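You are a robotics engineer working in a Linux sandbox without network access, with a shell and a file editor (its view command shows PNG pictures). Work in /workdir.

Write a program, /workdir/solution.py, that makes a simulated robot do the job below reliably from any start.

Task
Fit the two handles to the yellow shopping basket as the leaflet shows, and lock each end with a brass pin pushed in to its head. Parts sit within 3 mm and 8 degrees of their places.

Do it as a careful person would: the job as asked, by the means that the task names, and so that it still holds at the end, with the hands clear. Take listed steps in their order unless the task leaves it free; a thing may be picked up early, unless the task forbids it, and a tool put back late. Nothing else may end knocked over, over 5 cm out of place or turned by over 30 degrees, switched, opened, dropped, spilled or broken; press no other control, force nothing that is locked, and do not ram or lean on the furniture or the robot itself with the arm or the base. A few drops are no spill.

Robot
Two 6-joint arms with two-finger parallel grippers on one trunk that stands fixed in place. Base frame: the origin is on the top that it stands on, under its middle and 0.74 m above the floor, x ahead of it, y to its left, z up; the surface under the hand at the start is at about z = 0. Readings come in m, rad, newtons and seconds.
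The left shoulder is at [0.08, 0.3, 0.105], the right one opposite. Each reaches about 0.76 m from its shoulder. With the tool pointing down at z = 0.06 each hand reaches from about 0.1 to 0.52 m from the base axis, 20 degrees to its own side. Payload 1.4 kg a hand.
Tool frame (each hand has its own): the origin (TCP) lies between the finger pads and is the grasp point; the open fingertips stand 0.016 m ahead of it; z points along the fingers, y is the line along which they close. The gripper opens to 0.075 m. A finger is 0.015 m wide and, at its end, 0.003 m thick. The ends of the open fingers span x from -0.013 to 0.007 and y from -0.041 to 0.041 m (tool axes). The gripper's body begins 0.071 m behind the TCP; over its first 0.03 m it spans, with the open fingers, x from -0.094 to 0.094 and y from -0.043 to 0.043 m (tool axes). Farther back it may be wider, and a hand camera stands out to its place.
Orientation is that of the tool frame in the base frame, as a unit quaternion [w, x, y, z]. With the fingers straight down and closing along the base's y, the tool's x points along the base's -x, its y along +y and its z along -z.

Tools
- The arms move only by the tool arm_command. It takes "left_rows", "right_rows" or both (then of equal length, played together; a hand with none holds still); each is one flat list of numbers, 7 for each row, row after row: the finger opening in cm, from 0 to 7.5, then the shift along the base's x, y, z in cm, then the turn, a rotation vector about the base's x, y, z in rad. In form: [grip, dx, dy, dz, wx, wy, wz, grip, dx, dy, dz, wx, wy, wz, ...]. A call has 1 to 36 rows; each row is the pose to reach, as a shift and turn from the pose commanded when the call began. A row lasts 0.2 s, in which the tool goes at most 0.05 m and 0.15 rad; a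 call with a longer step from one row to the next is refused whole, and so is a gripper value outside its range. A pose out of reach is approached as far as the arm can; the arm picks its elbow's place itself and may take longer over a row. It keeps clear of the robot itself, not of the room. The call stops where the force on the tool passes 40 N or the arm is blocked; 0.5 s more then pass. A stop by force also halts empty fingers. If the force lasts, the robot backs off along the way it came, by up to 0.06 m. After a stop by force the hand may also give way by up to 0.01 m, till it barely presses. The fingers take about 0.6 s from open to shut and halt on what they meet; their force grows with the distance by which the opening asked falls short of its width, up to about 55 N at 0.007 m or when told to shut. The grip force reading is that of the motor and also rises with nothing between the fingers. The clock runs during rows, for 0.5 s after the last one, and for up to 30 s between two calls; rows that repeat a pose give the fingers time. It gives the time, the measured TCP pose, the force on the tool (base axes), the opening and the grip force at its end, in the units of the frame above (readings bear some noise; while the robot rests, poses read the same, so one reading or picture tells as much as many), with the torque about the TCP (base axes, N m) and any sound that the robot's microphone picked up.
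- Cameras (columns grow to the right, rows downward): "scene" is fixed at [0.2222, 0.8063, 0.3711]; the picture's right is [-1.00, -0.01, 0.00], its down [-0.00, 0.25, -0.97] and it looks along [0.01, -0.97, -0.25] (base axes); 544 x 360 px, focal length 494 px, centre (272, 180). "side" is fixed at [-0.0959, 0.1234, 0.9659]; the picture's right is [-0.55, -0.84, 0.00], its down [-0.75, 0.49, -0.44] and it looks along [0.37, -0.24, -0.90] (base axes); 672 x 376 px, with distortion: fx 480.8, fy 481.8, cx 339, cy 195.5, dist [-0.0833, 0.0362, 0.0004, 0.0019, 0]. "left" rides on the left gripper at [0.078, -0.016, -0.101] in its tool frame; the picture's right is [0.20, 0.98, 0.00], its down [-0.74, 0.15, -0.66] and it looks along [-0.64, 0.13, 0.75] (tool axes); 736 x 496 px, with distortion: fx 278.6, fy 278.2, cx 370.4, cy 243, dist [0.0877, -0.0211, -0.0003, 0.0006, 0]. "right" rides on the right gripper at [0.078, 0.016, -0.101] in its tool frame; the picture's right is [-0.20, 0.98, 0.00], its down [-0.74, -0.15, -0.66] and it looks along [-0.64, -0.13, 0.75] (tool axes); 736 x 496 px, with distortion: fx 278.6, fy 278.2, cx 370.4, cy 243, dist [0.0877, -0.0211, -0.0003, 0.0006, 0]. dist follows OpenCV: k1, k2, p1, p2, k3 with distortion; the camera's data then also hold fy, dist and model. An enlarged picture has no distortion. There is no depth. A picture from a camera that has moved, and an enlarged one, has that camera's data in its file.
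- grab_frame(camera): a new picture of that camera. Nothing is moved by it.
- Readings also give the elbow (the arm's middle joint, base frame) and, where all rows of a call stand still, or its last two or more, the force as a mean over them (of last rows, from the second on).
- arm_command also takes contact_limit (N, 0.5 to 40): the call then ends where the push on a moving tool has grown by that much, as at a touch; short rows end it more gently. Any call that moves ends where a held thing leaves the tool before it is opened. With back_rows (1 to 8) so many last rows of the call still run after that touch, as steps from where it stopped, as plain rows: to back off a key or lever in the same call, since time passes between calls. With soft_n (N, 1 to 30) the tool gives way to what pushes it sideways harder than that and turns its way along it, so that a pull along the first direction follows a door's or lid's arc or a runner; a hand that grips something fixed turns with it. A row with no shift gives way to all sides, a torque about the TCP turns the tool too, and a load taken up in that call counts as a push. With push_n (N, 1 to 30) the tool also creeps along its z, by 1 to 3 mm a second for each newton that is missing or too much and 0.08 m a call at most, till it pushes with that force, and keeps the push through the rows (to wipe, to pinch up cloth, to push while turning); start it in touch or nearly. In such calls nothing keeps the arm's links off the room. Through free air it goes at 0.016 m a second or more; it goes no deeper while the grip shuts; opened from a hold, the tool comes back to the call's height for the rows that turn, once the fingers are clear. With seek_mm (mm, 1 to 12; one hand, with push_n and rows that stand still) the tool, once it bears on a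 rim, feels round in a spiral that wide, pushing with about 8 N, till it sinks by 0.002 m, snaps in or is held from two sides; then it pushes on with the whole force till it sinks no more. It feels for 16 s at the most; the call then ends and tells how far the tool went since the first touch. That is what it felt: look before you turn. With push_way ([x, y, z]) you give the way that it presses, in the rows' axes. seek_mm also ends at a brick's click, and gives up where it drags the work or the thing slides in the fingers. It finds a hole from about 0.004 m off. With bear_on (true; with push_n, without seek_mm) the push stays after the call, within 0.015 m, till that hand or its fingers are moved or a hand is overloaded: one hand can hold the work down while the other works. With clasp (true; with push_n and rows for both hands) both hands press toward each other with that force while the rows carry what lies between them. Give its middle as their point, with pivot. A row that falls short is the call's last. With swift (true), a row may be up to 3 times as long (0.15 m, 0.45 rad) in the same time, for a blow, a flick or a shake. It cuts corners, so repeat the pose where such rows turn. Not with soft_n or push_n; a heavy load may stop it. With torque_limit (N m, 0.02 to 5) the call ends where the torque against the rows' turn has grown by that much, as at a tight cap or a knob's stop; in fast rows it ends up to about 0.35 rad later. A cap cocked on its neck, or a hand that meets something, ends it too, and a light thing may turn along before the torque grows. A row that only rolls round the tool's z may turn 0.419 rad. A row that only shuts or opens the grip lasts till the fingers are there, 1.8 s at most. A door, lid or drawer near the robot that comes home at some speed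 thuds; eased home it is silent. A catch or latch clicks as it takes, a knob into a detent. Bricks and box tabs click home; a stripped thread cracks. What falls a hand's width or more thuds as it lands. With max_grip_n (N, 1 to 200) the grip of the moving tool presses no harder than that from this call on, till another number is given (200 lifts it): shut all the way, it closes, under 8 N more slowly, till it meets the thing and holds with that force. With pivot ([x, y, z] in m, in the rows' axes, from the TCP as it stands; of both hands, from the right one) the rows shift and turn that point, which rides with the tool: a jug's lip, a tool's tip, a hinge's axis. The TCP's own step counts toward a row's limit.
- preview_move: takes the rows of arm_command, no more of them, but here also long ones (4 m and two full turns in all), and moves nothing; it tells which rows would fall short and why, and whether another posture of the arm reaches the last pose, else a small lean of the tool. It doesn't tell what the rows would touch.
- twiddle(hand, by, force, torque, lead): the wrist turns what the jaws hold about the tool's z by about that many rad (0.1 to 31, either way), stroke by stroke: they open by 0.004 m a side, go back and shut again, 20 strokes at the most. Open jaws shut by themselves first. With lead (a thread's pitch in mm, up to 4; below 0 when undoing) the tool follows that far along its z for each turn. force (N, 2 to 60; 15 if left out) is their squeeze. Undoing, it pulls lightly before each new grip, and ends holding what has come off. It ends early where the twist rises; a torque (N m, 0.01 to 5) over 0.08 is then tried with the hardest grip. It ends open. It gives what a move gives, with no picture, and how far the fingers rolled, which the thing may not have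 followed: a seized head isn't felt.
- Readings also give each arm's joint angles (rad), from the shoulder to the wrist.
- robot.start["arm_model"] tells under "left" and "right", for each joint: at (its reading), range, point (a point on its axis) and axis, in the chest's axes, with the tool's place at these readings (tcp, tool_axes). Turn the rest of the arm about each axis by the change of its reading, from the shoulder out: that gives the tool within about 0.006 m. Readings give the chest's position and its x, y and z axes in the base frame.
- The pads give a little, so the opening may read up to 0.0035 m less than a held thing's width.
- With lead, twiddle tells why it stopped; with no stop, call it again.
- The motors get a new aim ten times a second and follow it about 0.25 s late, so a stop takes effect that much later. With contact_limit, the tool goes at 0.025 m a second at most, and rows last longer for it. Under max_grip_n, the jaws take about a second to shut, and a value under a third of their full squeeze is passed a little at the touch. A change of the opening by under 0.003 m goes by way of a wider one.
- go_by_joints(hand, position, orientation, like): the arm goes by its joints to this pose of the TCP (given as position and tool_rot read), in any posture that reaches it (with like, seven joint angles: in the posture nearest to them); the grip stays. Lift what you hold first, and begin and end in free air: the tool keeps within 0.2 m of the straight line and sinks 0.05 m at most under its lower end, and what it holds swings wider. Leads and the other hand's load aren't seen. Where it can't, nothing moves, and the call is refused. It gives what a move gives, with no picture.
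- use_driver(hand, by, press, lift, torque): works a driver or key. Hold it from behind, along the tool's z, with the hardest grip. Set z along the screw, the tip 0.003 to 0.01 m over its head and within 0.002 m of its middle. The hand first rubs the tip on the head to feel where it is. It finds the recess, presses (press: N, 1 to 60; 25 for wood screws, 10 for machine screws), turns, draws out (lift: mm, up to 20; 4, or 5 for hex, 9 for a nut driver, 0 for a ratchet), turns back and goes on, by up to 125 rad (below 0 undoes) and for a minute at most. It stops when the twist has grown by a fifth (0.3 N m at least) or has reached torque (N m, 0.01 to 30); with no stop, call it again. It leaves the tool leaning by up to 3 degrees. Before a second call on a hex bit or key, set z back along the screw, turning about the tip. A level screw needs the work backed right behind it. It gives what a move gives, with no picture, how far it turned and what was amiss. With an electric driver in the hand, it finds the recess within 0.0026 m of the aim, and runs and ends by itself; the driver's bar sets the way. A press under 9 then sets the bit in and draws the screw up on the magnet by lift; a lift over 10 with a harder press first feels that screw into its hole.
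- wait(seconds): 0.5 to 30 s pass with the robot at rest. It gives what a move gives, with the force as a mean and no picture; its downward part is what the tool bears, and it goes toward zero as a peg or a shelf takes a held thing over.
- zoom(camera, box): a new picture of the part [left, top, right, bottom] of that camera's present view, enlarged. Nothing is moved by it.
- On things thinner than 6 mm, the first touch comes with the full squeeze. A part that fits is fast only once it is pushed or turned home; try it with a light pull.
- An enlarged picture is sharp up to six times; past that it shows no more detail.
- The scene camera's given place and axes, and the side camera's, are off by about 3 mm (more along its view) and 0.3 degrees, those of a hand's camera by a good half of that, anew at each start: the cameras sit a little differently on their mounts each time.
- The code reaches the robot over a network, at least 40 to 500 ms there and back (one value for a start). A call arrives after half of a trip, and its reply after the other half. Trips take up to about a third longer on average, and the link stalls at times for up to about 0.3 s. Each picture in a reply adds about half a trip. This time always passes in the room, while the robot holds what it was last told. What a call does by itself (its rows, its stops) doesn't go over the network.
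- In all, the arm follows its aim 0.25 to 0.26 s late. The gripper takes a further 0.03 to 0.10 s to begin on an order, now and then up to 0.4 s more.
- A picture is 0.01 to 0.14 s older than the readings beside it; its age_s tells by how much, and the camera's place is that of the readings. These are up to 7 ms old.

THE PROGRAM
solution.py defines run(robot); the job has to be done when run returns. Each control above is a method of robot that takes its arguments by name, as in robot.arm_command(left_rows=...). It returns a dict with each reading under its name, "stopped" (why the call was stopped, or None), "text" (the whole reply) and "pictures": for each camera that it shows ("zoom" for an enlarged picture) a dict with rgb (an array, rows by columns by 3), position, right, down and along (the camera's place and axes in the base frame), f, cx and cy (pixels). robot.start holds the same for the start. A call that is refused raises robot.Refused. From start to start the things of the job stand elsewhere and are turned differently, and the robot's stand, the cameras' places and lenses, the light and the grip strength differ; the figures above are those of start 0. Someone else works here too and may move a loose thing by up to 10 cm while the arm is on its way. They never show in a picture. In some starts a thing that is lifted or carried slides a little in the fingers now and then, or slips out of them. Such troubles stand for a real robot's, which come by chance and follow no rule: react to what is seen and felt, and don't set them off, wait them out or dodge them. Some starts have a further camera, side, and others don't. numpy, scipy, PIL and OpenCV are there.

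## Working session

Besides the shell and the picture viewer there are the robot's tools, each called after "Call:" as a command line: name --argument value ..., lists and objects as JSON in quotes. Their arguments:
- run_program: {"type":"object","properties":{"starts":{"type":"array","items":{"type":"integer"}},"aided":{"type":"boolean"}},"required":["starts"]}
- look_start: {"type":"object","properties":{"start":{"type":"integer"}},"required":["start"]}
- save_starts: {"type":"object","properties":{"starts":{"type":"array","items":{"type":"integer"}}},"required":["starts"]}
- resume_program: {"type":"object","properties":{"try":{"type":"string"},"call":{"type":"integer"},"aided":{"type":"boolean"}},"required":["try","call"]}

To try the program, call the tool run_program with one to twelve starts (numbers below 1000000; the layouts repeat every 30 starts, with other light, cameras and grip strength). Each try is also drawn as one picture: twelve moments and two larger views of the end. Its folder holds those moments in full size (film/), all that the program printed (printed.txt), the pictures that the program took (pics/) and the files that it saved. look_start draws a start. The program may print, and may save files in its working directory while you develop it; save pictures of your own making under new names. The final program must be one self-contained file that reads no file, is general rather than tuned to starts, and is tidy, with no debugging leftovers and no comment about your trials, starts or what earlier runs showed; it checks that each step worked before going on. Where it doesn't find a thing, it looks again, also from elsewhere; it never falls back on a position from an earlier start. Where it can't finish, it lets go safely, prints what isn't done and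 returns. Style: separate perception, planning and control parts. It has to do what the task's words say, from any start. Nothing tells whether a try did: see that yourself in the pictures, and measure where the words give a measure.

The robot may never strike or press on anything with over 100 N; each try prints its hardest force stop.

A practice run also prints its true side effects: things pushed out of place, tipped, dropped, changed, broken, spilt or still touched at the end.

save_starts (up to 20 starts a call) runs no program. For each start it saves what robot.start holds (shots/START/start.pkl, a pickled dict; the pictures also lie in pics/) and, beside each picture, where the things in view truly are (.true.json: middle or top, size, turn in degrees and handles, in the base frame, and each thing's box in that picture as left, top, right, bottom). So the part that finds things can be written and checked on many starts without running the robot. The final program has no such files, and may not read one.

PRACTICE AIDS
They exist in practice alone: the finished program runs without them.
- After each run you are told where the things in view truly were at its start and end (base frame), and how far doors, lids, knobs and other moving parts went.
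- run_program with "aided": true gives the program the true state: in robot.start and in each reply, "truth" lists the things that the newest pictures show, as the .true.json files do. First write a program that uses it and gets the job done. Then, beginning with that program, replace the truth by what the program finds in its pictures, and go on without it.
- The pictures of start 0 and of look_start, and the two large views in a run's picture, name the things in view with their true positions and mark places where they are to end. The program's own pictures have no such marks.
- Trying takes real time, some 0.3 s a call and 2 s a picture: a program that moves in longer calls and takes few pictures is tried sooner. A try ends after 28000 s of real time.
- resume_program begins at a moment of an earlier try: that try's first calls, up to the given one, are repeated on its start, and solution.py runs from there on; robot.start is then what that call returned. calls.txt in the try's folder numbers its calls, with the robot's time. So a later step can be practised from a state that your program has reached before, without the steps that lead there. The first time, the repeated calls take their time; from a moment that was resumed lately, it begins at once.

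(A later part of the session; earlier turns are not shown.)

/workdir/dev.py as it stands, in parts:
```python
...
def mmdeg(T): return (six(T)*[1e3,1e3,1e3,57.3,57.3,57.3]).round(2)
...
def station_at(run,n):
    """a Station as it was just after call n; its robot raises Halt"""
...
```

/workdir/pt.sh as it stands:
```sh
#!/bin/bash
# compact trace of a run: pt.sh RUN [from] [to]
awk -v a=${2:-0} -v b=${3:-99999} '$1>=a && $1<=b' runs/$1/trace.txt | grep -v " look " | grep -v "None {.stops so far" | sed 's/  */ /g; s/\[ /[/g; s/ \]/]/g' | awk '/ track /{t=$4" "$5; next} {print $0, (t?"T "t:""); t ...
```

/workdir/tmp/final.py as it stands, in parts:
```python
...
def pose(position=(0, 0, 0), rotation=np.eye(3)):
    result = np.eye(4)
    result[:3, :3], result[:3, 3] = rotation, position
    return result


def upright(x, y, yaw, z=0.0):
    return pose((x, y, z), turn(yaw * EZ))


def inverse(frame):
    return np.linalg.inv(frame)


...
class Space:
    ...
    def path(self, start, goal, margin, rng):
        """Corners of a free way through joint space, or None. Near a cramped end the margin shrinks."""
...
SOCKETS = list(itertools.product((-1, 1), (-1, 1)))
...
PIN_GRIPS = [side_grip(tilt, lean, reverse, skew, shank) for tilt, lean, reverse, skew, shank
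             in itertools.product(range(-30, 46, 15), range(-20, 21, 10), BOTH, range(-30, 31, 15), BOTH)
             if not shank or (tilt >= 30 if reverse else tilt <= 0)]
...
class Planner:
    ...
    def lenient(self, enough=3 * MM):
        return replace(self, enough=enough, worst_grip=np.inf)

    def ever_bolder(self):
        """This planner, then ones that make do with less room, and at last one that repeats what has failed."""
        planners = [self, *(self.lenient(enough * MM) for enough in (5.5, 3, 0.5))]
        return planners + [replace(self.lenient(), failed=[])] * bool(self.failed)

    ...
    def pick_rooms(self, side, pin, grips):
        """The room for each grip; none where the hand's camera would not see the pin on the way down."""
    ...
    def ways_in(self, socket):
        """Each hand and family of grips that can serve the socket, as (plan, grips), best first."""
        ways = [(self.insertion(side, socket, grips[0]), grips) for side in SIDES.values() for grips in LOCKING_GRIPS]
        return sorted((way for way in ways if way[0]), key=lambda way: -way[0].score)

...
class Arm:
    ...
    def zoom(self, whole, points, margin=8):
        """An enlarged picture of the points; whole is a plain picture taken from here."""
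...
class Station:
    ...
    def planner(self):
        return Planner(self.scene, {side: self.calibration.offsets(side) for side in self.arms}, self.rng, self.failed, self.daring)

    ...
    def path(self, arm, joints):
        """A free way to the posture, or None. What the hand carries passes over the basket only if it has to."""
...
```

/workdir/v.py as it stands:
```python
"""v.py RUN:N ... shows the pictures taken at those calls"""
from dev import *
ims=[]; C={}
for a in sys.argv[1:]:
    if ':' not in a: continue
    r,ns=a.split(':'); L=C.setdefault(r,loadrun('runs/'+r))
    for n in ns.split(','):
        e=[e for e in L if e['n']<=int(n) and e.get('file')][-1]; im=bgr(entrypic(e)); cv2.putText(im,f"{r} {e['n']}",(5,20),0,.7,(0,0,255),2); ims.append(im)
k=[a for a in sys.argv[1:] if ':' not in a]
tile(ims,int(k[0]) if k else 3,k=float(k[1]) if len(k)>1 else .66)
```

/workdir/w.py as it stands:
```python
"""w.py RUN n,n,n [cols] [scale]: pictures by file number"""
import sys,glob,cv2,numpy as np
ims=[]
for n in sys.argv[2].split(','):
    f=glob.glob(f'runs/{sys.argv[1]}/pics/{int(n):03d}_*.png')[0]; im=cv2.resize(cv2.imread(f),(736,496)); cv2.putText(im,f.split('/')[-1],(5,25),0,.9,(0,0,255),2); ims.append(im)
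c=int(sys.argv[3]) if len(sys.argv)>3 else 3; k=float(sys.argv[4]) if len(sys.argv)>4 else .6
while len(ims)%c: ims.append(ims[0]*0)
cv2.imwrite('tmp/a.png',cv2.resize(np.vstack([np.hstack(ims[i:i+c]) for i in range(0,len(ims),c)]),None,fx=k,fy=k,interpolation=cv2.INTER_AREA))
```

```bash
cd /workdir; cat dev.py; cat src/36_table.py
```

```text
import glob,json,pickle,os,sys
for f in sorted(glob.glob('/workdir/src/*.py')): exec(compile(open(f).read(),f,'exec'))
np.set_printoptions(precision=4,suppress=True,linewidth=160)
def loadpic(run,n):
    f=glob.glob(f'{run}/pics/{n:03d}_*.json')[0]; P=json.load(open(f))
    P['rgb']=cv2.imread(f[:-5]+'.png')[:,:,::-1].copy(); return Picture(P)
def bgr(p): return np.clip(p.rgb[:,:,::-1],0,255).astype(np.uint8).copy()
def tile(ims,n,out='/workdir/tmp/a.png',k=1):
    H=max(i.shape[0] for i in ims);W=max(i.shape[1] for i in ims)
    cs=[np.pad(i,((0,H-i.shape[0]),(0,W-i.shape[1]),(0,0))) for i in ims]
    while len(cs)%n: cs.append(np.zeros_like(cs[0]))
    im=np.vstack([np.hstack(cs[i:i+n]) for i in range(0,len(cs),n)])
    if k!=1: im=cv2.resize(im,None,fx=k,fy=k,interpolation=cv2.INTER_AREA)
    cv2.imwrite(out,im)
def dots(im,uv,col,k=1,r=1):
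    for u,v in np.reshape(uv,(-1,2)):
        if abs(u)<5000 and abs(v)<5000: cv2.circle(im,(int(((u+.5)*k-.5)*16),int(((v+.5)*k-.5)*16)),int(r*16),col,-1,cv2.LINE_AA,4)
def toolpose(d,h):
    q=d[h+'_tool_rot']; return pose(d[h+'_position'],Rotation.from_quat([*q[1:],q[0]]).as_matrix())
def draw(P,k=1):
    im=bgr(P); im[P.free==0]=im[P.free==0]//2+np.array([60,0,0],np.uint8)
    return cv2.resize(im,None,fx=k,fy=k,interpolation=cv2.INTER_CUBIC) if k!=1 else im
def draw_basket(P,T,k=1,im=None):
    im=draw(P,k) if im is None else im
    m=WEAVE_MODEL.match(P,T,1.5*MM); dots(im,P.pixels(carry(T,m.points)),(0,0,255),k,1)
    for lo,hi in socket_boxes(): dots(im,P.pixels(carry(T,np.array(list(itertools.product(*zip(lo,hi)))))),(255,0,255),k,1.2)
    return im
def draw_outline(model,P,T,k=1,im=None,reach=MM):
    im=draw(P,k) if im is None else im
    pts,_,_=model.outline(carry(inverse(T),P.eye)); dots(im,P.pixels(carry(T,pts)),(255,0,0),k,1.3)
    m=match_outline(model,P,T,reach); dots(im,m.pixels,(0,0,255),k,1.1)
    return im
def mmdeg(T): return (six(T)*[1e3,1e3,1e3,57.3,57.3,57.3]).round(2)
def loadrun(run):
    """log entries of a run, with 'file' set on those that took a picture"""
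    run=glob.glob(f'/workdir/runs/{run:03d}_*')[0] if isinstance(run,int) else run
    L=pickle.load(open(run+'/dump.pkl','rb'))
    F=[f for f in sorted(glob.glob(run+'/pics/*.json'),key=lambda f:int(os.path.basename(f).split('_')[0])) if not os.path.basename(f).startswith('000') and 'true' not in f]
    E=[e for e in L if e['name'] in('grab_frame','zoom')]
    F=F[len(F)-len(E):]
    for e,f in zip(E,F): e['file']=f
    return L
def entrypic(e):
    f=e['file']; P=json.load(open(f)); P['rgb']=cv2.imread(f[:-5]+'.png')[:,:,::-1].copy(); h=e['kw']['camera']
    first=sorted(glob.glob(os.path.dirname(f)+f'/*_{h}.png'))[0]
    P=Picture(P,white_balance(cv2.imread(first)[:,:,::-1])); P.h=h
    if h in SIDES:
        P.tool=toolpose(e['read'],h); P.mount=inverse(P.tool)@P.camera; P.gap=e['read'][h+'_finger_gap']
        if e.get('extra'): P.tool,P.mount=e['extra'][h]; P.camera=P.tool@P.mount
        P.cover([carry(P.tool,p) for p in gripper_pieces(P.gap)],0.02)
    return P
def survey(run):
    """plain pictures of a survey run, with the cameras of the final calibration"""
    L=loadrun(run); D=pickle.load(open(run+'/sweep.pkl','rb')); cal=Calibration(); cal.state=D['cal'].copy()
    for side in(1,-1): cal.state[cal._of(side)][cal.PASSING]=0
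    out=[];zooms=[]
    for e in L:
        if e['name'] not in('grab_frame','zoom'): continue
        P=entrypic(e); h=e['kw']['camera']; side=SIDES[h]; raw=Picture(dict(json.load(open(e['file'])),rgb=P.rgb))
        rd=toolpose(e['read'],h); ang=joints_for(side,rd); P.camera=cal.true_tool(side,ang)@inverse(rd)@raw.camera@cal.seat(side)
        o=[k for k in SIDES if k!=h][0]; oj=joints_for(-side,cal.true_tool(-side,joints_for(-side,toolpose(e['read'],o))))
        P.cover([b.corners() for b in arm_boxes(-side,oj,OPEN)+arm_boxes(side,joints_for(side,cal.true_tool(side,ang)),OPEN)[:2]],.02)
        P.note=e['note']; (out if e['name']=='grab_frame' else zooms).append(P)
    truth=[]
    for e in L:
        for x in e['truth'] or []:
            if not any(y['name']==x['name'] and length(np.array(y['centre'])-x['centre'])<.004 for y in truth): truth.append(x)
    return out,zooms,D['basket'],truth

def trace(*a): pass
def truths(*a): pass
class Halt(Exception): pass
def station_at(run,n):
    """a Station as it was just after call n; its robot raises Halt"""
    L=loadrun(run); e=L[n-1]; x=(L[n] if n<len(L) else e)['extra']
    class R:
        Refused=ValueError
        def __getattr__(s,name):
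            def call(**kw): raise Halt(name)
            return call
    r=R(); pics={}
    for h in SIDES:
        f=sorted(glob.glob(f'{run}/pics/*_{h}.png'))[0]; pics[h]=dict(json.load(open(f[:-4]+'.json')),rgb=cv2.imread(f)[:,:,::-1].copy())
    first={}
    for h in SIDES:
        g=next(a for a in L if a['name']=='grab_frame' and a['kw']['camera']==h); first.update({k:v for k,v in g['read'].items() if k.startswith(h)})
        pics[h]=dict(json.load(open(g['file'])),rgb=pics[h]['rgb'])
    r.__dict__['start']=dict(first,pictures=pics); S=Station(r)
    k=x if 'scene' in x else dict(pickle.load(open(run+'/scenes.pkl','rb'))[-1]); d=dict(k['scene']); d['others']=[Box(*b) for b in d['others']]
    S.scene=Scene(**d); S.scene.basket=x['basket']
    for a in S.arms.values():
        a.read(e['read']); a.opening=a.gap
        if a.name in x['held']: a.held=Held(x['held'][a.name],x.get('balls',{}).get(a.name,PIN_BALLS),a.tool,0.04*EZ)
    S.calibration.state=k['cal'] if 'cal' in k else k['state']
    return S


# =============================================================================
# Perception: what stands on the table
# =============================================================================

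CELL = 4 * MM
ON_TABLE = np.array([0.02, 0.02, 0.003, 0.01, 0.01, 0.2])
PIN_REACHES = MM * np.array([6, 4, 3, 2, 1, 0.6])
HANGING_Z, TIP_DOWN = HOLDER_SIZE[2] + HEAD_HALF, turn(np.pi / 2 * EY)


def table_grid(step, height=0.0):
    xs, ys = np.meshgrid(np.arange(-0.02, 0.66, step), np.arange(-0.76, 0.64, step), indexing="ij")
    return np.stack([xs, ys, np.full(xs.shape, height)], -1)


def in_work_area(points):
    x, y = points[..., 0], points[..., 1]
    return (x > 0.02) & (x < 0.56) & (np.hypot(x - 0.06, np.abs(y) - 0.22) < 0.5) & (np.abs(y) < 0.55)


def votes(pictures, points, colour):
    """For each point: how many pictures show it, and how many of them in that colour."""
    seen, agreeing = np.zeros((2, *points.shape[:-1]), np.float32)
    for picture in pictures:
        shown = picture.sees(points)
        seen += shown
        agreeing[shown] += colour(picture.colours(points[shown]))
    return seen, agreeing


def best_matches(evidence, pattern, reach, yaws, count):
    """The places, and their scores up to 1, where a map of the table agrees best with a pattern that may be turned."""
    steps = CELL * np.arange(-int(reach / CELL), int(reach / CELL) + 1)
    around = np.stack([*np.meshgrid(steps, steps, indexing="ij"), np.zeros((len(steps), len(steps)))], -1)
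    scores = []
    for yaw in yaws:
        weights = pattern(*np.moveaxis(around @ turn(yaw * EZ), -1, 0)[:2]).astype(np.float32)
        weights /= np.where(weights > 0, 2 * (weights > 0).sum(), 2 * (weights < 0).sum())
        scores.append(cv2.filter2D(evidence.astype(np.float32), -1, weights, borderType=cv2.BORDER_CONSTANT))
    cells = table_grid(CELL)
    best, choice = np.max(scores, 0) * in_work_area(cells), np.argmax(scores, 0)
    for _ in range(count):
        index = np.unravel_index(best.argmax(), best.shape)
        yield upright(*cells[index][:2], yaws[choice[index]]), best[index]
        best = best * (length(cells - cells[index]) > reach)


def holder_pattern(x, y):
    beyond = np.maximum(np.abs(x) - HOLDER_SIZE[0] / 2, np.abs(y) - HOLDER_SIZE[1] / 2)
    return 1.0 * ((beyond < 0) & (beyond > -0.02)) - ((beyond > 0) & (beyond < 0.02))


def leaflet_pattern(x, y):
    inside = (x > 0) & (np.abs(y) < LEAFLET_HALF)
    return 1.0 * (inside & (x < 0.024)) - (~inside & (np.abs(x) < 0.024) & (np.abs(y) < LEAFLET_HALF + 0.04))


def find_holders(pictures):
    seen, wood = votes(pictures, table_grid(CELL, HOLDER_SIZE[2]), wood_colour)
    evidence = (2 * wood - seen) / (seen + 0.3)
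    return [fit_holder(pictures, frame).frame
            for frame, score in best_matches(evidence, holder_pattern, 0.11, np.radians(np.arange(-90, 90, 4)), 2) if score > 0.3]


def fit_holder(pictures, guess):
    fit = fit_outline(HOLDER, pictures, guess, ON_TABLE, MM * np.array([10, 6, 4, 2.5]))
    return replace(fit, frame=upright(*fit.frame[:2, 3], yaw_of(fit.frame)))


def stored(holder):
    """The two places in a holder where its handle may stand."""
    return [holder @ pose((0, side * HOLDER_OFFSET, STORED_Z)) for side in (-1, 1)]


def find_handle(pictures, holder):
    """The handle that stands in the holder, or None."""
    angles = np.linspace(0, np.pi, 25)
    arch = np.c_[SOCKET_X * np.cos(angles), 0 * angles, ARCH_Z + SOCKET_X * np.sin(angles)]
    counts = [np.sum(votes(pictures, carry(place, arch), handle_colour), 1) for place in stored(holder)]
    shares = [agreeing / (seen + 10) for seen, agreeing in counts]
    return stored(holder)[int(np.argmax(shares))] if max(shares) > 0.2 else None


class Ground:
    """What the pictures tell of each cell of the table top: bare, taken by something, or neither."""

    def __init__(self, pictures, hiding):
        self.pictures, self.cells = pictures, table_grid(CELL, 6 * MM)
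        seen, table = votes([picture.among(hiding) for picture in pictures], self.cells, table_colour)
        self.bare = (table > 0.5) & (table > 0.5 * seen)
        self.taken = (seen > 0) & ~self.bare

    def leaflet(self):
        evidence = (1.0 * self.taken - self.bare) * (np.abs(self.cells[..., 1]) < 0.42)
        return next(best_matches(evidence, leaflet_pattern, 0.26, np.radians(np.arange(-24, 25, 2)), 1))[0]

    def right_end(self):
        """How far the table is seen to reach to the right."""
        rows = (self.cells[:, 0, 0] > 0.15) & (self.cells[:, 0, 0] < 0.5)
        return self.cells[0, np.argmax(self.bare[rows].mean(0) > 0.5), 1]

    def clutter(self, known):
        """Boxes around whatever stands on the table apart from the known boxes; close to those, only what reaches in."""
        taken = self.taken & (self.cells[..., 0] > 0.03) & (self.cells[..., 0] < 0.6)
        apart = np.zeros(taken.shape)
        apart[taken] = np.min([box.distance(self.cells[taken]) for box in known], 0)
        cores = cv2.morphologyEx((apart > 0.012).astype(np.uint8), cv2.MORPH_OPEN, np.ones((2, 2), np.uint8), borderValue=0)
        count, labels = cv2.connectedComponents(cores)
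        cores = [(labels == label).astype(np.uint8) for label in range(1, count) if np.sum(labels == label) > 5]
        return [self._box_on(self.cells[cv2.dilate(core, np.ones((5, 5), np.uint8)) * apart > 5 * MM]) for core in cores]

    def _box_on(self, patch):
        """A box on the cells, as high as no picture shows the table through it; a narrow thing is not tall."""
        levels = np.arange(0.024, 0.3, 0.004)
        columns = patch[::len(patch) // 150 + 1, None] * (1, 1, 0) + levels[:, None] * EZ
        empty = votes(self.pictures, columns, table_colour)[1] > 0.5
        empty[:, -1] = True
        (x, y), size, degrees = cv2.minAreaRect(patch[:, :2].astype(np.float32))
        height = min(np.percentile(levels[empty.argmax(1)], 95), levels[0] + 3 * min(size))
        half = np.r_[np.add(size, 3 * CELL) / 2, height]
        return Box(upright(x, y, np.radians(degrees)), half, min(0.014, *half))


def brass_spots(picture, whole):
    """Places on the table that show a patch of brass colour of about a pin's size, with at least that share of its edge."""
    brass = ((deep_brass_colour(picture.rgb) > 0.5) & (picture.free > 0)).astype(np.uint8)
    _, _, stats, middles = cv2.connectedComponentsWithStats(cv2.morphologyEx(brass, cv2.MORPH_CLOSE, np.ones((5, 5))))
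    places = picture.on_level(middles, HEAD_RADIUS)
    areas = stats[:, cv2.CC_STAT_AREA] * ((places - picture.eye) @ picture.camera[:3, 2] / picture.focal[0]) ** 2
    places = places[(areas > 25 * MM ** 2) & (areas < 700 * MM ** 2) & in_work_area(places)]
    ring = np.array([(np.cos(angle), np.sin(angle), 0) for angle in np.arange(0, 6.28, 0.2)])
    return [place for place in places if picture.sees(place + 0.014 * ring).mean() >= whole
            and table_colour(picture.colours(place + 0.024 * ring)).mean() > 0.3 * whole]


def brass_patch(picture, place):
    """The pixels of the brass patch that an enlarged picture shows nearest to the place."""
    brass = ((deep_brass_colour(cv2.GaussianBlur(picture.rgb, (0, 0), 1.5)) > 0.5) & (picture.free > 0)).astype(np.uint8)
    scale = picture.focal[0] / length(place - picture.eye)
    _, labels, stats, middles = cv2.connectedComponentsWithStats(cv2.dilate(brass, np.ones((int(3 * MM * scale) | 1,) * 2)))
    misses = np.where(stats[:, cv2.CC_STAT_AREA] > (8 * MM * scale) ** 2, length(middles - picture.pixels(place)), np.inf)
    misses[0] = 0.025 * scale
    return np.argwhere((labels == misses.argmin()) & (brass > 0))[:, ::-1]


def fit_lying_pin(picture, patch, expected=()):
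    """The best fit of a lying pin to the patch. One with an expected yaw is preferred."""
    points = picture.on_level(patch, HEAD_RADIUS)
    middle = points.mean(0)
    along = np.linalg.svd(points - middle, full_matrices=False)[2][0]
    yaws = np.arctan2(along[1], along[0]) + np.array([0, np.pi, 0.5, -0.5, np.pi + 0.5, np.pi - 0.5])
    spread = np.array([0.01, 0.01, 0.002, 0.001, 0.01, 0.5])
    fits = [fit_outline(PIN, [picture], upright(*middle[:2], yaw, HEAD_RADIUS) @ pose(-3 * MM * EX), spread, PIN_REACHES)
            for yaw in (*yaws, *expected)]
    return max(fits, key=lambda fit: fit.edges * (1 + 0.15 * any(abs(wrap(yaw_of(fit.frame) - yaw)) < 0.2 for yaw in expected)))


def fit_hanging_pin(picture, patch):
    """The fit to the patch of a pin that hangs by its head on a holder's edge."""
    guess = pose(picture.on_level(patch, HANGING_Z).mean(0), TIP_DOWN)
    return fit_outline(HEAD, [picture], guess, np.array([0.002, 0.01, 0.01, 0.001, 0.05, 0.05]), PIN_REACHES)


def fit_any_pin(picture, patch):
    fit = fit_lying_pin(picture, patch)
    return fit if fit.likeness > 0.85 else max(fit, fit_hanging_pin(picture, patch), key=lambda fit: fit.likeness)


def is_pin(fit):
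    return fit.likeness > 0.55 and fit.edges >= (25 if hangs(fit.frame) else 45)


def hangs(pin):
    return pin[2, 0] < -0.7


def squared(pin):
    """The pin, exactly level or upright."""
    return pose(pin[:3, 3], TIP_DOWN if hangs(pin) else turn(yaw_of(pin) * EZ))


def at_rest(pin):
    """The pin, exactly level or upright and at its proper height."""
    return shifted(squared(pin), ((HANGING_Z if hangs(pin) else HEAD_RADIUS) - pin[2, 3]) * EZ)
```

```bash
cd /workdir; cat > solution.py <<'E'
def run(robot):
    show=lambda r:print({k:v for k,v in r.items() if k.startswith('left_') and 'joint' not in k and 'elbow' not in k})
    show(robot.start)
    r=robot.grab_frame(camera='left'); print([(t['name'],t['centre'],t['yaw']) for t in r['truth'] if 'pin' in t['name'] or 'holder' in t['name']])
    robot.zoom(camera='left',box=[280,120,460,241])
    show(robot.arm_command(left_rows=[0,0,0,0,0,0,0]))
    r=robot.grab_frame(camera='left'); print([(t['name'],t['centre'],t['yaw']) for t in r['truth'] if 'pin' in t['name'] or 'holder' in t['name']])
    robot.zoom(camera='left',box=[280,120,460,241])
E
```

```text
(no output)
```

Call:
resume_program --try "034_start113" --call 443 --aided true

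```text
start 113: the program ran to its end; ended at 591 s after 5 calls; force stops 0; side effects: shop pin is still touched; handle block is still touched; picture: runs/036_start113/film.png
truly, at the start (base frame, m): shopping basket middle [0.255, -0.07, 0.055], turned 2.0 degrees; basket handle middle [0.26, 0.135, 0.065], turned -90.0 degrees; brass pin middle [0.128, 0.073, 0.006], turned -115.0 degrees; brass pin middle [0.198, 0.214, 0.006], turned -91.0 degrees; basket handle middle [0.239, -0.228, 0.065], turned -91.0 degrees; brass pin middle [0.224, -0.317, 0.005], turned 135.0 degrees; brass pin middle [0.222, -0.363, 0.006], turned -10.0 degrees; wing nut middle [0.325, 0.295, 0.01], turned -20.0 degrees; wing nut middle [0.325, 0.37, 0.01], turned -70.0 degrees; strap guide middle [0.265, 0.27, 0.017], turned -90.0 degrees; brass spacer middle [0.265, 0.325, 0.011], turned -90.0 degrees; brass spacer middle [0.265, 0.375, 0.011], turned -90.0 degrees; handle holder middle [0.239, -0.253, 0.012], turned -91.0 degrees; handle holder middle [0.26, 0.16, 0.012], turned -90.0 degrees; roller middle [0.2, 0.285, 0.011], turned -90.0 degrees; roller middle [0.2, 0.355, 0.011], turned -90.0 degrees
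truly, at the end (base frame, m): shopping basket middle [0.252, -0.068, 0.055], turned -8.0 degrees; basket handle middle [0.332, -0.079, 0.133], turned 172.0 degrees; brass pin middle [0.171, -0.006, 0.089], turned -98.0 degrees; brass pin middle [0.21, 0.213, 0.005], turned -92.0 degrees; basket handle middle [0.172, -0.058, 0.133], turned -8.0 degrees; brass pin middle [0.347, -0.03, 0.089], turned 84.0 degrees; brass pin middle [0.157, -0.106, 0.089], turned -97.0 degrees; roller middle [0.2, 0.285, 0.011], turned -90.0 degrees; strap guide middle [0.265, 0.27, 0.017], turned -90.0 degrees; handle holder middle [0.258, 0.157, 0.012], turned -89.0 degrees; brass spacer middle [0.265, 0.325, 0.011], turned -90.0 degrees; roller middle [0.2, 0.355, 0.011], turned -90.0 degrees; wing nut middle [0.325, 0.295, 0.01], turned -20.0 degrees; brass spacer middle [0.265, 0.375, 0.011], turned -90.0 degrees; wing nut middle [0.325, 0.37, 0.01], turned -70.0 degrees; handle holder middle [0.237, -0.247, 0.012], turned -94.0 degrees
{'left_position': [0.1952, 0.217, 0.0264], 'left_tool_rot': [0.112, 0.682, 0.718, -0.079], 'left_contact_force': [-0.3, 2.8, 10.4], 'left_ft_torque': [-0.16, -0.19, 0.01], 'left_finger_gap': 0.0422, 'left_grip_force': 0.2}
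[('shopping basket', [0.252, -0.068, 0.055], -8.0), ('brass pin', [0.171, -0.006, 0.089], -98.0), ('brass pin', [0.198, 0.214, 0.006], -91.0), ('brass pin', [0.347, -0.03, 0.089], 84.0), ('brass pin', [0.157, -0.106, 0.089], -97.0), ('handle holder', [0.26, 0.16, 0.012], -90.0), ('handle holder', [0.237, -0.247, 0.012], -94.0)]
{'left_position': [0.1969, 0.2145, 0.0256], 'left_tool_rot': [0.115, 0.683, 0.717, -0.079], 'left_contact_force': [-0.9, 1.0, 8.1], 'left_mean force': [-0.93, 1.59, 8.06], 'left_ft_torque': [0.09, -0.03, 0.02], 'left_finger_gap': 0.013, 'left_grip_force': 49.7}
[('shopping basket', [0.252, -0.068, 0.055], -8.0), ('brass pin', [0.171, -0.006, 0.089], -98.0), ('brass pin', [0.21, 0.213, 0.005], -92.0), ('brass pin', [0.347, -0.03, 0.089], 84.0), ('brass pin', [0.157, -0.106, 0.089], -97.0), ('handle holder', [0.258, 0.157, 0.012], -89.0), ('handle holder', [0.237, -0.247, 0.012], -94.0)]
```

```bash
cd /workdir; cp old/final_h.py solution.py; ls runs/036_start113/pics | grep png; python w.py 036_start113 $(ls runs/036_start113/pics | grep png | tail -4 | cut -d_ -f1 | paste -sd,) 2 .9
```

```text
490_left.png
491_zoom.png
493_left.png
494_zoom.png
```

View /workdir/tmp/a.png

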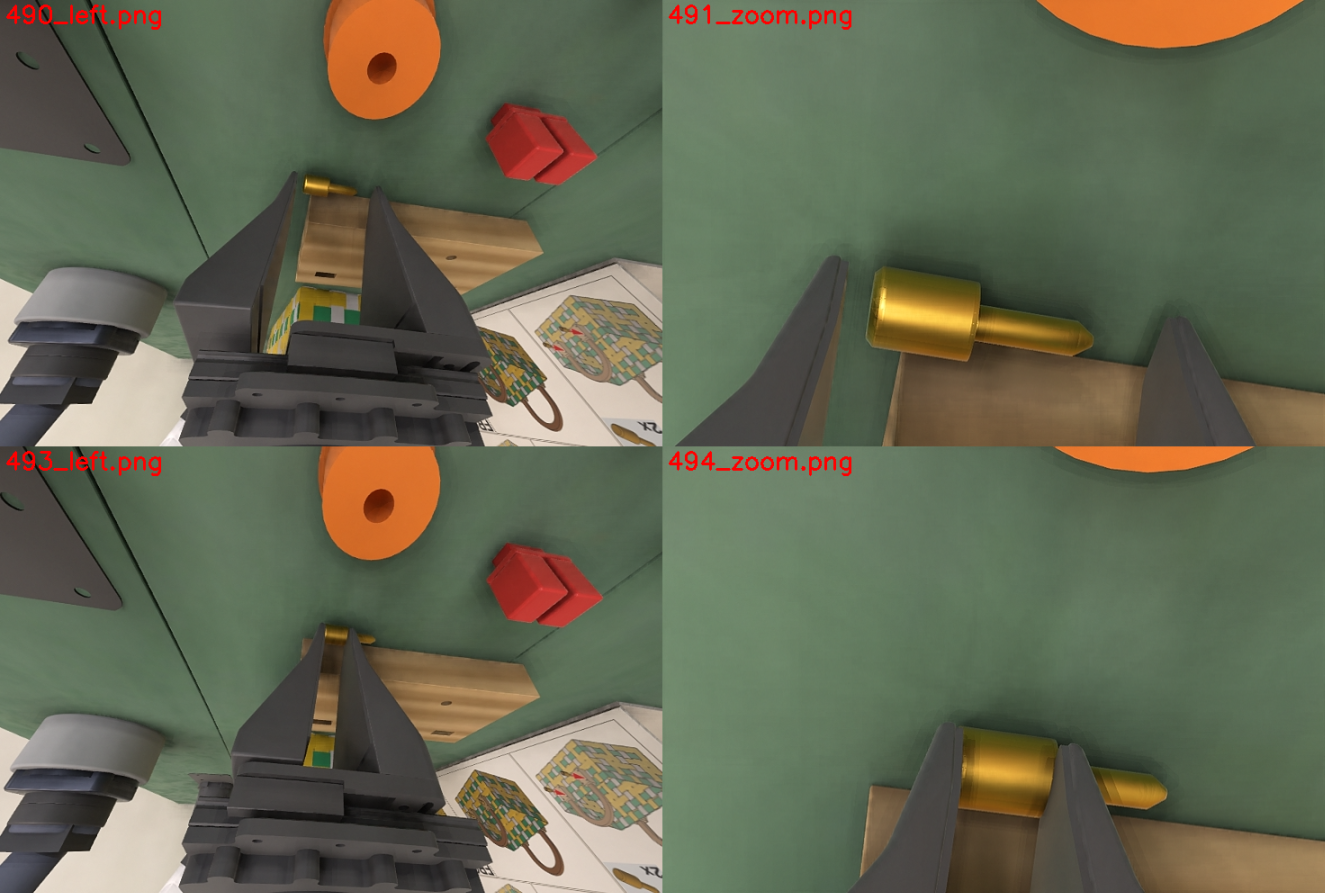

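```bash
cd /workdir; W=170 ./pt.sh 035_start89 205 232; echo; W=170 ./pt.sh 035_start86 265 292; echo; W=170 ./pt.sh 033_start62 395 420; python v.py 035_start89:231 035_start86:291 033_start62:419 3 .62
```

```text
208 head 1.00 55 [-0.5 0.1 -0.5 -0. -1.8 0.3] eye [-0.0443 -0.0592 0.1553] [((-50, 88, 89), 93)] 
208 STEP insert_pin 1.0 room 0.0114 [-3.8 0. 10.6 180. -0. 0.] penalty 0.003 0.007 
212 pin 1.00 104 [173.6 -17. 8.3 -0. 0.1 28.1] 
217 pin 1.00 102 [173.5 -16.6 8.8 -0.1 0.2 28.2] 
224 down rise -0.2 lag 4.3 [-0.1 -0.4 0.] [-0.3 -0.7 3.] 
225 gap 0.0093 of 0.0108 
231 held 0.62 33 [7.1 1.5 -1.5 0. -1.1 0.1] 
231 TROUBLE the pin does not show between the fingers 

265 gap 0.0034 of 0.0035 
269 slid [-1.2 -5.3 0. 0. 0. 1.1] 
269 STEP insert_pin 1.0 room 0.0072 [-0.1 -0. 11.4 -178.9 0. 20.4] penalty 0.0037 0.007 
273 pin 1.00 102 [350.7 81.5 5.8 0. 0. -173.4] 
278 pin 1.00 105 [351.2 82.5 6.5 0.1 0. -173.3] 
285 down rise -0.0 lag 5.1 [0.1 -0.1 0.1] [0.1 -0.1 4.6] 
286 gap 0.0095 of 0.0108 
291 held 1.00 47 [2.6 -0.7 0.5 -0. 2.7 -0.4] 
291 TROUBLE the pin cannot reach its hole as it is held 

396 advance 14.3 [-16.4 0.9 0.4 -0.1 -0.6 -0.7] gave 1.8 [-1. -1.6 0.3] [((-51, 88, 89), 93), ((-49, -89, 89), 93), ((49, 89, 89), 93), ((50, -100, 88), 95)] 
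399 advance 11.9 [-15.6 0.9 0.1 0.1 -0.3 -0.7] gave 3.7 [-0.5 -1.7 1.4] [((-50, 88, 89), 93), ((-50, -89, 89), 93), ((49, 89, 89), 93), ((49, -100, 88), 96)] 
402 advance 11.1 [-15.2 1.1 -0.7 0.4 -0.4 -1.1] gave 4.3 [-1.3 -0.7 2.] [((-50, 89, 89), 93), ((-50, -88, 89), 93), ((50, 88, 89), 93), ((48, -99, 87), 99)] 
405 advance 10.7 [-14.9 1.4 -0.5 0.1 -0.7 -1.2] gave 3.7 [-1.2 -1.4 2.] [((-50, 89, 89), 93), ((-51, -89, 89), 93), ((50, 89, 89), 93), ((49, -100, 87), 100)] 
408 advance 10.4 [-14.6 1.2 -0.5 -0. -0.3 -0.7] gave 3.3 [-0.9 -1.4 1.4] [((-50, 88, 89), 93), ((-51, -89, 89), 93), ((50, 88, 89), 93), ((48, -100, 87), 100)] 
411 advance 20.6 [-15.6 -0.2 -2.1 -0.4 -0.3 0.1] gave -1.7 [-0.2 -0.2 0.6] [((-50, 88, 89), 93), ((-51, -89, 89), 93), ((50, 88, 89), 93), ((49, -100, 87), 101)] 
414 advance 21.6 [-21.3 -0.8 -2.4 0.1 -0. -0.1] gave -0.0 [-1.5 -0.4 -0.5] [((-50, 89, 89), 93), ((-50, -88, 89), 93), ((50, 89, 89), 93), ((49, -105, 86), 100)] 
419 held 0.76 29 [-0.1 -0.2 0.1 0. -3.2 -0.6] 
419 TROUBLE the pin cannot reach its hole as it is held 
```

View /workdir/tmp/a.png

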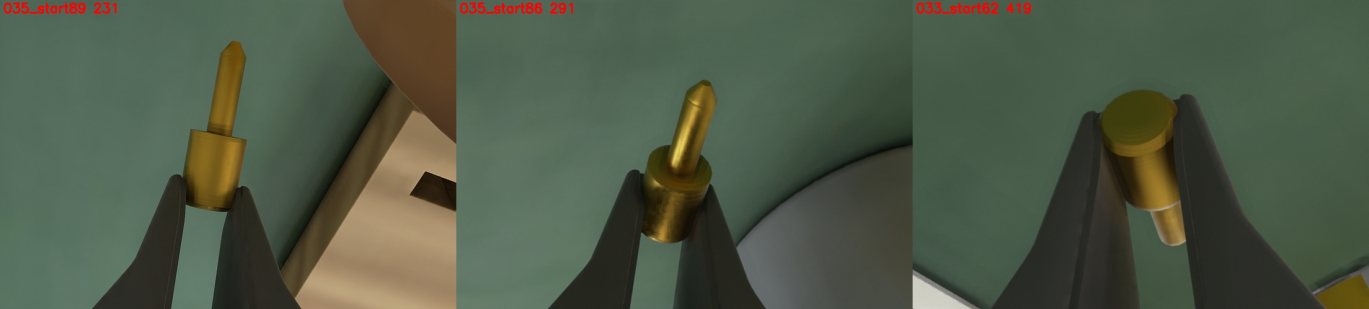

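```bash
cd /workdir; ls runs | wc -l; ls runs/*/trace.txt | wc -l; for f in runs/0[23]*/trace.txt; do awk -v f=$f '/STEP/{s=$4} /TROUBLE|RETRY/{t=$0; sub(/^[0-9]+ [0-9]+s /,"",t); gsub(/left arm|right arm/,"arm",t); gsub(/left hand|right hand/,"hand",t); gsub(/row [0-9]+/,"row",t); print s, substr(t,1,110)}' $f; done | sort | uniq -c | sort -rn | head -40; grep -l "left the tool" runs/*/trace.txt runs/*/printed.txt | cut -d/ -f2 | sort -u | tr '\n' ' '
```

```text
144
85
     14 insert_pin TROUBLE a pin is no longer where it was
     12 shift_pin TROUBLE the arm was stopped: out of reach
     11 shift_pin TROUBLE a pin is no longer where it was
      8 insert_pin TROUBLE the basket is not in sight
      7 insert_pin TROUBLE the pin cannot reach its hole as it is held
      5 slide_basket TROUBLE no way to go on was found
      5 shift_pin TROUBLE the fingers did not get a proper hold
      5 insert_pin TROUBLE the arm was stopped: out of reach
      5 insert_pin TROUBLE a pin was not found
      5 -1.0 TROUBLE no way to go on was found
      4 seat_handle TROUBLE a handle does not go into its sockets
      4 insert_pin TROUBLE the pin does not show between the fingers
      4 insert_pin TROUBLE the fingers did not get a proper hold
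      4 insert_pin TROUBLE the arm was stopped: stopped in row (hand): the held thing left the tool; the commanded pose is now th
      3 insert_pin TROUBLE no way to go on was found
      3 insert_pin TROUBLE a pin is not in its hole
      2 shift_pin TROUBLE no free way for the arm
      2 shift_pin TROUBLE a pin was not found
      2 seat_handle TROUBLE the basket is not in sight
      2 seat_handle TROUBLE the arm was stopped: out of reach
      2 seat_handle TROUBLE a handle is no longer where it was
      2 insert_pin TROUBLE something is in the hand's way
      2 -1.0 TROUBLE a pin was not found
      2 -1.0 TROUBLE a pin is not in its hole
      1 slide_basket TROUBLE no free way for the arm
      1 seat_handle TROUBLE no place to look from
      1 seat_handle TROUBLE a handle was not found
      1 seat_handle RETRY the basket stands elsewhere
      1 seat_handle RETRY no place to look from
      1 press_pin TROUBLE the basket is not in sight
      1 press_pin TROUBLE a pin is not in its hole
      1 insert_pin TROUBLE no place to look at the pin
      1 1.0 TROUBLE the basket is not in sight
      1 1.0 TROUBLE no way to go on was found
026_start27 029_start51 032_start70 033_start61 034_start76 
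```

```bash
cd /workdir; for r in 026_start27 029_start51 032_start70 033_start61; do echo == $r; n=$(grep -m1 "TROUBLE.*left the tool" runs/$r/trace.txt | cut -d' ' -f1); grep "STEP" runs/$r/trace.txt | awk -v n=$n '$1<=n{printf "%s:%s ",$1,$4}'; echo; W=170 ./pt.sh $r $((n-12)) $((n+1)); done; for f in runs/03*/trace.txt; do grep -H "TROUBLE.*out of reach\|beyond" $f | cut -c1-150; done
```

```text
== 026_start27
59:seat_handle 111:seat_handle 167:insert_pin 226:-1.0 247:insert_pin 296:insert_pin 343:1.0 361:slide_basket 372:shift_pin 402:insert_pin 452:slide_basket 463:shift_pin 495:insert_pin 612:slide_basket 620:shift_pin 648:insert_pin 
651 pin 0.99 103 [327.9 -255.8 5.4 -0.1 -0. -135.9] 
655 pin 1.00 104 [328.4 -256.6 5.6 -0.1 -0. -136.1] 
660 down rise -0.1 lag 3.3 [0.3 -0. 0.1] [0.4 -0.3 3.3] 
661 gap 0.0096 of 0.0108 
663 [call arm_command stopped in row 11 (right hand): the held thing left the tool; the commanded pose is now the measured one {'stopped in row 11 (right hand)': 'the hel
663 TROUBLE the right arm was stopped: stopped in row 11 (right hand): the held thing left the tool; the commanded pose is now the measured one 
== 029_start51
62:seat_handle 116:seat_handle 164:insert_pin 216:insert_pin 
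234 down rise -2.2 lag 5.7 [2. 0.3 0.1] [0. -0.8 3.6] 
235 gap 0.0095 of 0.0108 
239 held 1.00 41 [2.1 0.4 1. -0. 1.9 -0.1] 
240 [call arm_command stopped in row 14 (left hand): the held thing left the tool; the commanded pose is now the measured one {'heard': 'thud', 'stopped in row 14 (left h
240 TROUBLE the left arm was stopped: stopped in row 14 (left hand): the held thing left the tool; the commanded pose is now the measured one 
== 032_start70
60:seat_handle 112:seat_handle 162:insert_pin 217:slide_basket 227:shift_pin 302:insert_pin 380:slide_basket 388:shift_pin 464:insert_pin 575:insert_pin 
591 down rise -2.0 lag 4.4 [-2.8 -0.7 0.] [1.1 -0.7 6.5] 
598 down rise -1.9 lag 4.9 [0.2 0.3 0.2] [-1. -0.3 5.] 
599 gap 0.0097 of 0.0108 
602 [call arm_command stopped in row 21 (right hand): the held thing left the tool; the commanded pose is now the measured one {'heard': 'thud', 'stopped in row 21 (right
602 TROUBLE the right arm was stopped: stopped in row 21 (right hand): the held thing left the tool; the commanded pose is now the measured one 
== 033_start61
57:seat_handle 115:seat_handle 168:insert_pin 217:1.0 249:slide_basket 260:insert_pin 312:insert_pin 
325 down rise 1.8 lag 5.2 [2.9 0.6 -0.1] [-1.1 -1.2 5.7] 
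331 down rise 1.9 lag 3.3 [0.6 -0.6 -0.1] [-0.1 -0.1 5.] 
332 gap 0.0093 of 0.0108 
334 [call arm_command stopped in row 2 (left hand): the held thing left the tool; the commanded pose is now the measured one {'stopped in row 2 (left hand)': 'the held th
334 TROUBLE the left arm was stopped: stopped in row 2 (left hand): the held thing left the tool; the commanded pose is now the measured one 
```

```bash
cd /workdir; cat > tmp/t1.py <<'E'
import sys; sys.path.insert(0,'/workdir')
from dev import *
for n in (350,414):
    S=station_at('runs/035_start113',n); sc=S.scene
    pin=sc.pins[0]; H=max(sc.holders,key=lambda h:h[1,3])
    print(n,'pin',mmdeg(pin),'holder',mmdeg(H),'rel',mmdeg(inverse(H)@pin),'pinned',sc.pinned)
    P=S.planner().lenient()
    for side in (1,-1):
        r=P.pick_rooms(side,pin,PIN_GRIPS); e=np.array([g.width>.02 for g in PIN_GRIPS])
        print(side,'side',(r[~e].max()*1e3).round(1),'end',(r[e]*1e3).round(1))
    sock=[s for s in SOCKETS if s not in sc.pinned][0]
    for Q in S.planner().ever_bolder(): print(Q.enough,[(w.side,round(w.room*1e3,1)) for w,_ in Q.ways_in(sock)])
print('true rel',mmdeg(inverse(upright(.26,.16,0))@upright(.198,.214,np.radians(-1),.0055)@pose((-.0083,0,0))))
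E
python tmp/t1.py; sed -n 60,121p src/50_kinematics.py
```

```text
350 pin [178.73 221.86   5.4    0.     0.     1.61] holder [250.27 170.07   0.     0.     0.     2.23] rel [-69.47  54.53   5.4    0.     0.    -0.62] pinned [(1, -1), (1, 1), (-1, -1)]
1 side 2.9 end [  -30.7   -32.9   -19.5   -34.3    -5.    -28.5    -4.8   -22.     -3.3   -16.3    -1.9   -15.5    -0.6   -15.6     1.5 -1000.      2.4 -1000.      1.8
 -1000.     -1.9 -1000.     -6.  -1000.    -15.1 -1000.    -27.4 -1000.    -30.2 -1000.     -2.6 -1000. ]
-1 side 2.9 end [ -104.   -138.   -103.4  -138.   -103.3  -138.   -103.5  -138.   -104.1  -138.   -105.   -138.   -138.   -138.   -138.  -1000.   -138.  -1000.   -138.
 -1000.   -138.  -1000.   -138.  -1000.   -138.  -1000.   -138.  -1000.   -138.  -1000.   -138.  -1000. ]
0.007 [(1.0, np.float64(10.3)), (1.0, np.float64(11.3)), (-1.0, np.float64(7.2))]
0.0055 [(1.0, np.float64(10.3)), (-1.0, np.float64(7.2)), (1.0, np.float64(9.8))]
0.003 [(1.0, np.float64(10.3)), (-1.0, np.float64(7.2)), (1.0, np.float64(7.3))]
0.0005 [(1.0, np.float64(8.8)), (-1.0, np.float64(7.2)), (1.0, np.float64(4.8))]
414 pin [181.26 220.26   5.4    0.     0.     1.18] holder [253.97 168.91   0.     0.     0.     1.53] rel [-71.31  53.27   5.4    0.     0.    -0.36] pinned [(1, -1), (1, 1), (-1, -1)]
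1 side 4.6 end [  -30.5   -11.    -19.8   -10.9    -5.    -10.9    -4.8   -10.8    -3.3    -7.7    -1.9    -3.5    -0.6 -1000.      0.9 -1000.      1.9 -1000.      3.
 -1000.      4.2 -1000.      5.5 -1000.      6.9 -1000.      3.7 -1000.     -7.7 -1000.     -0.2 -1000. ]
-1 side 4.6 end [ -104.4  -138.   -103.9  -138.   -103.7  -138.   -104.   -138.   -104.5  -138.   -105.4  -138.   -138.  -1000.   -138.  -1000.   -138.  -1000.   -138.
 -1000.   -138.  -1000.   -138.  -1000.   -138.  -1000.   -138.  -1000.   -138.  -1000.   -138.  -1000. ]
0.007 [(1.0, np.float64(15.3)), (-1.0, np.float64(10.0)), (1.0, np.float64(11.3))]
0.0055 [(1.0, np.float64(13.8)), (-1.0, np.float64(10.0)), (1.0, np.float64(9.8))]
0.003 [(1.0, np.float64(12.6)), (-1.0, np.float64(10.0)), (1.0, np.float64(7.3))]
0.0005 [(1.0, np.float64(10.1)), (-1.0, np.float64(8.3)), (1.0, np.float64(4.8))]
true rel [-70.3   54.14   5.5    0.     0.    -1.  ]
    shoulder = np.arctan2(out, up) - np.arccos(np.where(np.abs(spread) < 0.99, spread, np.nan))
    rise = np.arctan2(up - UPPER_ARM * np.cos(shoulder), out - UPPER_ARM * np.sin(shoulder))
    elbow = np.arctan2(FOREARM[2], FOREARM[0]) - rise - shoulder + np.pi / 2
    return np.stack([azimuth, shoulder, elbow, pitch + np.pi - shoulder - elbow, lean, roll], -1)


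def joint_room(joints):
    """The smallest distance of any joint from its end; below zero where out of reach."""
    return np.nan_to_num(np.minimum(joints - JOINT_LOW, JOINT_HIGH - joints).min(-1), nan=-1.0)


def hull_points(pieces, spacing):
    """Points along all lines between the corners of each convex piece, thinned to about the spacing."""
    blend = np.linspace(0, 1, 21)[:, None, None, None]
    cloud = np.concatenate([(blend * piece[:, None] + (1 - blend) * piece).reshape(-1, 3) for piece in pieces])
    kept, gaps = [], np.full(len(cloud), np.inf)
    for point in np.concatenate(pieces):
        if len(kept) == 0 or length(np.array(kept) - point).min() > 2 * MM:
            kept.append(point)
            gaps = np.minimum(gaps, length(cloud - point))
    while gaps.max() > spacing:
        kept.append(cloud[gaps.argmax()])
        gaps = np.minimum(gaps, length(cloud - kept[-1]))
    return np.array(kept)


def beads(start, end, count, radius):
    return np.c_[np.linspace(start, end, count), np.full(count, radius)]


FINGER_POINTS = np.r_[hull_points(FINGER_PIECES[:1], 6 * MM), hull_points([*FINGER_PIECES[1:], CARRIAGE], 14 * MM)]
PALM_POINTS = hull_points([PALM], 18 * MM)
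# Balls (x, y, z, radius) that fill each link, by the link's index.
LINK_BALLS = {1: beads((0, 0, 0.03), (0, 0, UPPER_ARM), 6, 0.042),
              2: beads((0.04, 0, 0.06), FOREARM, 6, 0.037),
              3: np.r_[beads((0.035, 0, -0.025), (0.055, 0, -0.074), 2, 0.035), beads((0.07, 0, -0.074), 0, 1, 0.033)]}


def hand_balls(side, gap):
    """Balls that make up the hand, in tool axes: fingers first."""
    finger = FINGER_POINTS + gap / 2 * EY
    points = np.r_[finger, finger * (1, -1, 1), PALM_POINTS]
    camera = (0.086, -0.0176 * side, -0.11)
    return np.r_[np.c_[points, np.zeros(len(points))],
                 beads((-0.044, 0, -0.11), (-0.044, 0, -0.185), 4, 0.032), beads((-0.08, 0, -0.105), 0, 1, 0.022),
                 beads((-0.005, 0, -0.11), camera, 9, 0.007), beads(camera, 0, 1, 0.019)]


def guard_balls(side, gap):
    """The coarser hand that the robot reckons with when it keeps clear of its own body."""
    finger = np.r_[beads((0, -0.003, 0.007), (0, 0.02, -0.062), 8, 0.015),
                   beads((-0.083, 0.016, -0.066), (-0.02, -0.002, -0.019), 7, 0.02)] + (0, gap / 2, 0, 0)
    return np.r_[finger, finger * (1, -1, 1, 1), beads((-0.058, 0, -0.083), (-0.02, 0, -0.081), 3, 0.047),
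                 beads((-0.044, 0, -0.11), (-0.044, 0, -0.185), 4, 0.036),
                 beads((0.071, -0.013 * side, -0.116), (0.087, -0.019 * side, -0.11), 3, 0.02)]


def placed(frames, balls):
    """Balls given in the frames (N, 4, 4), in base axes: (N, M, 4)."""
    centres = balls[:, :3] @ frames[:, :3, :3].transpose(0, 2, 1) + frames[:, None, :3, 3]
    return np.concatenate([centres, np.broadcast_to(balls[:, 3:], (*centres.shape[:2], 1))], -1)
```

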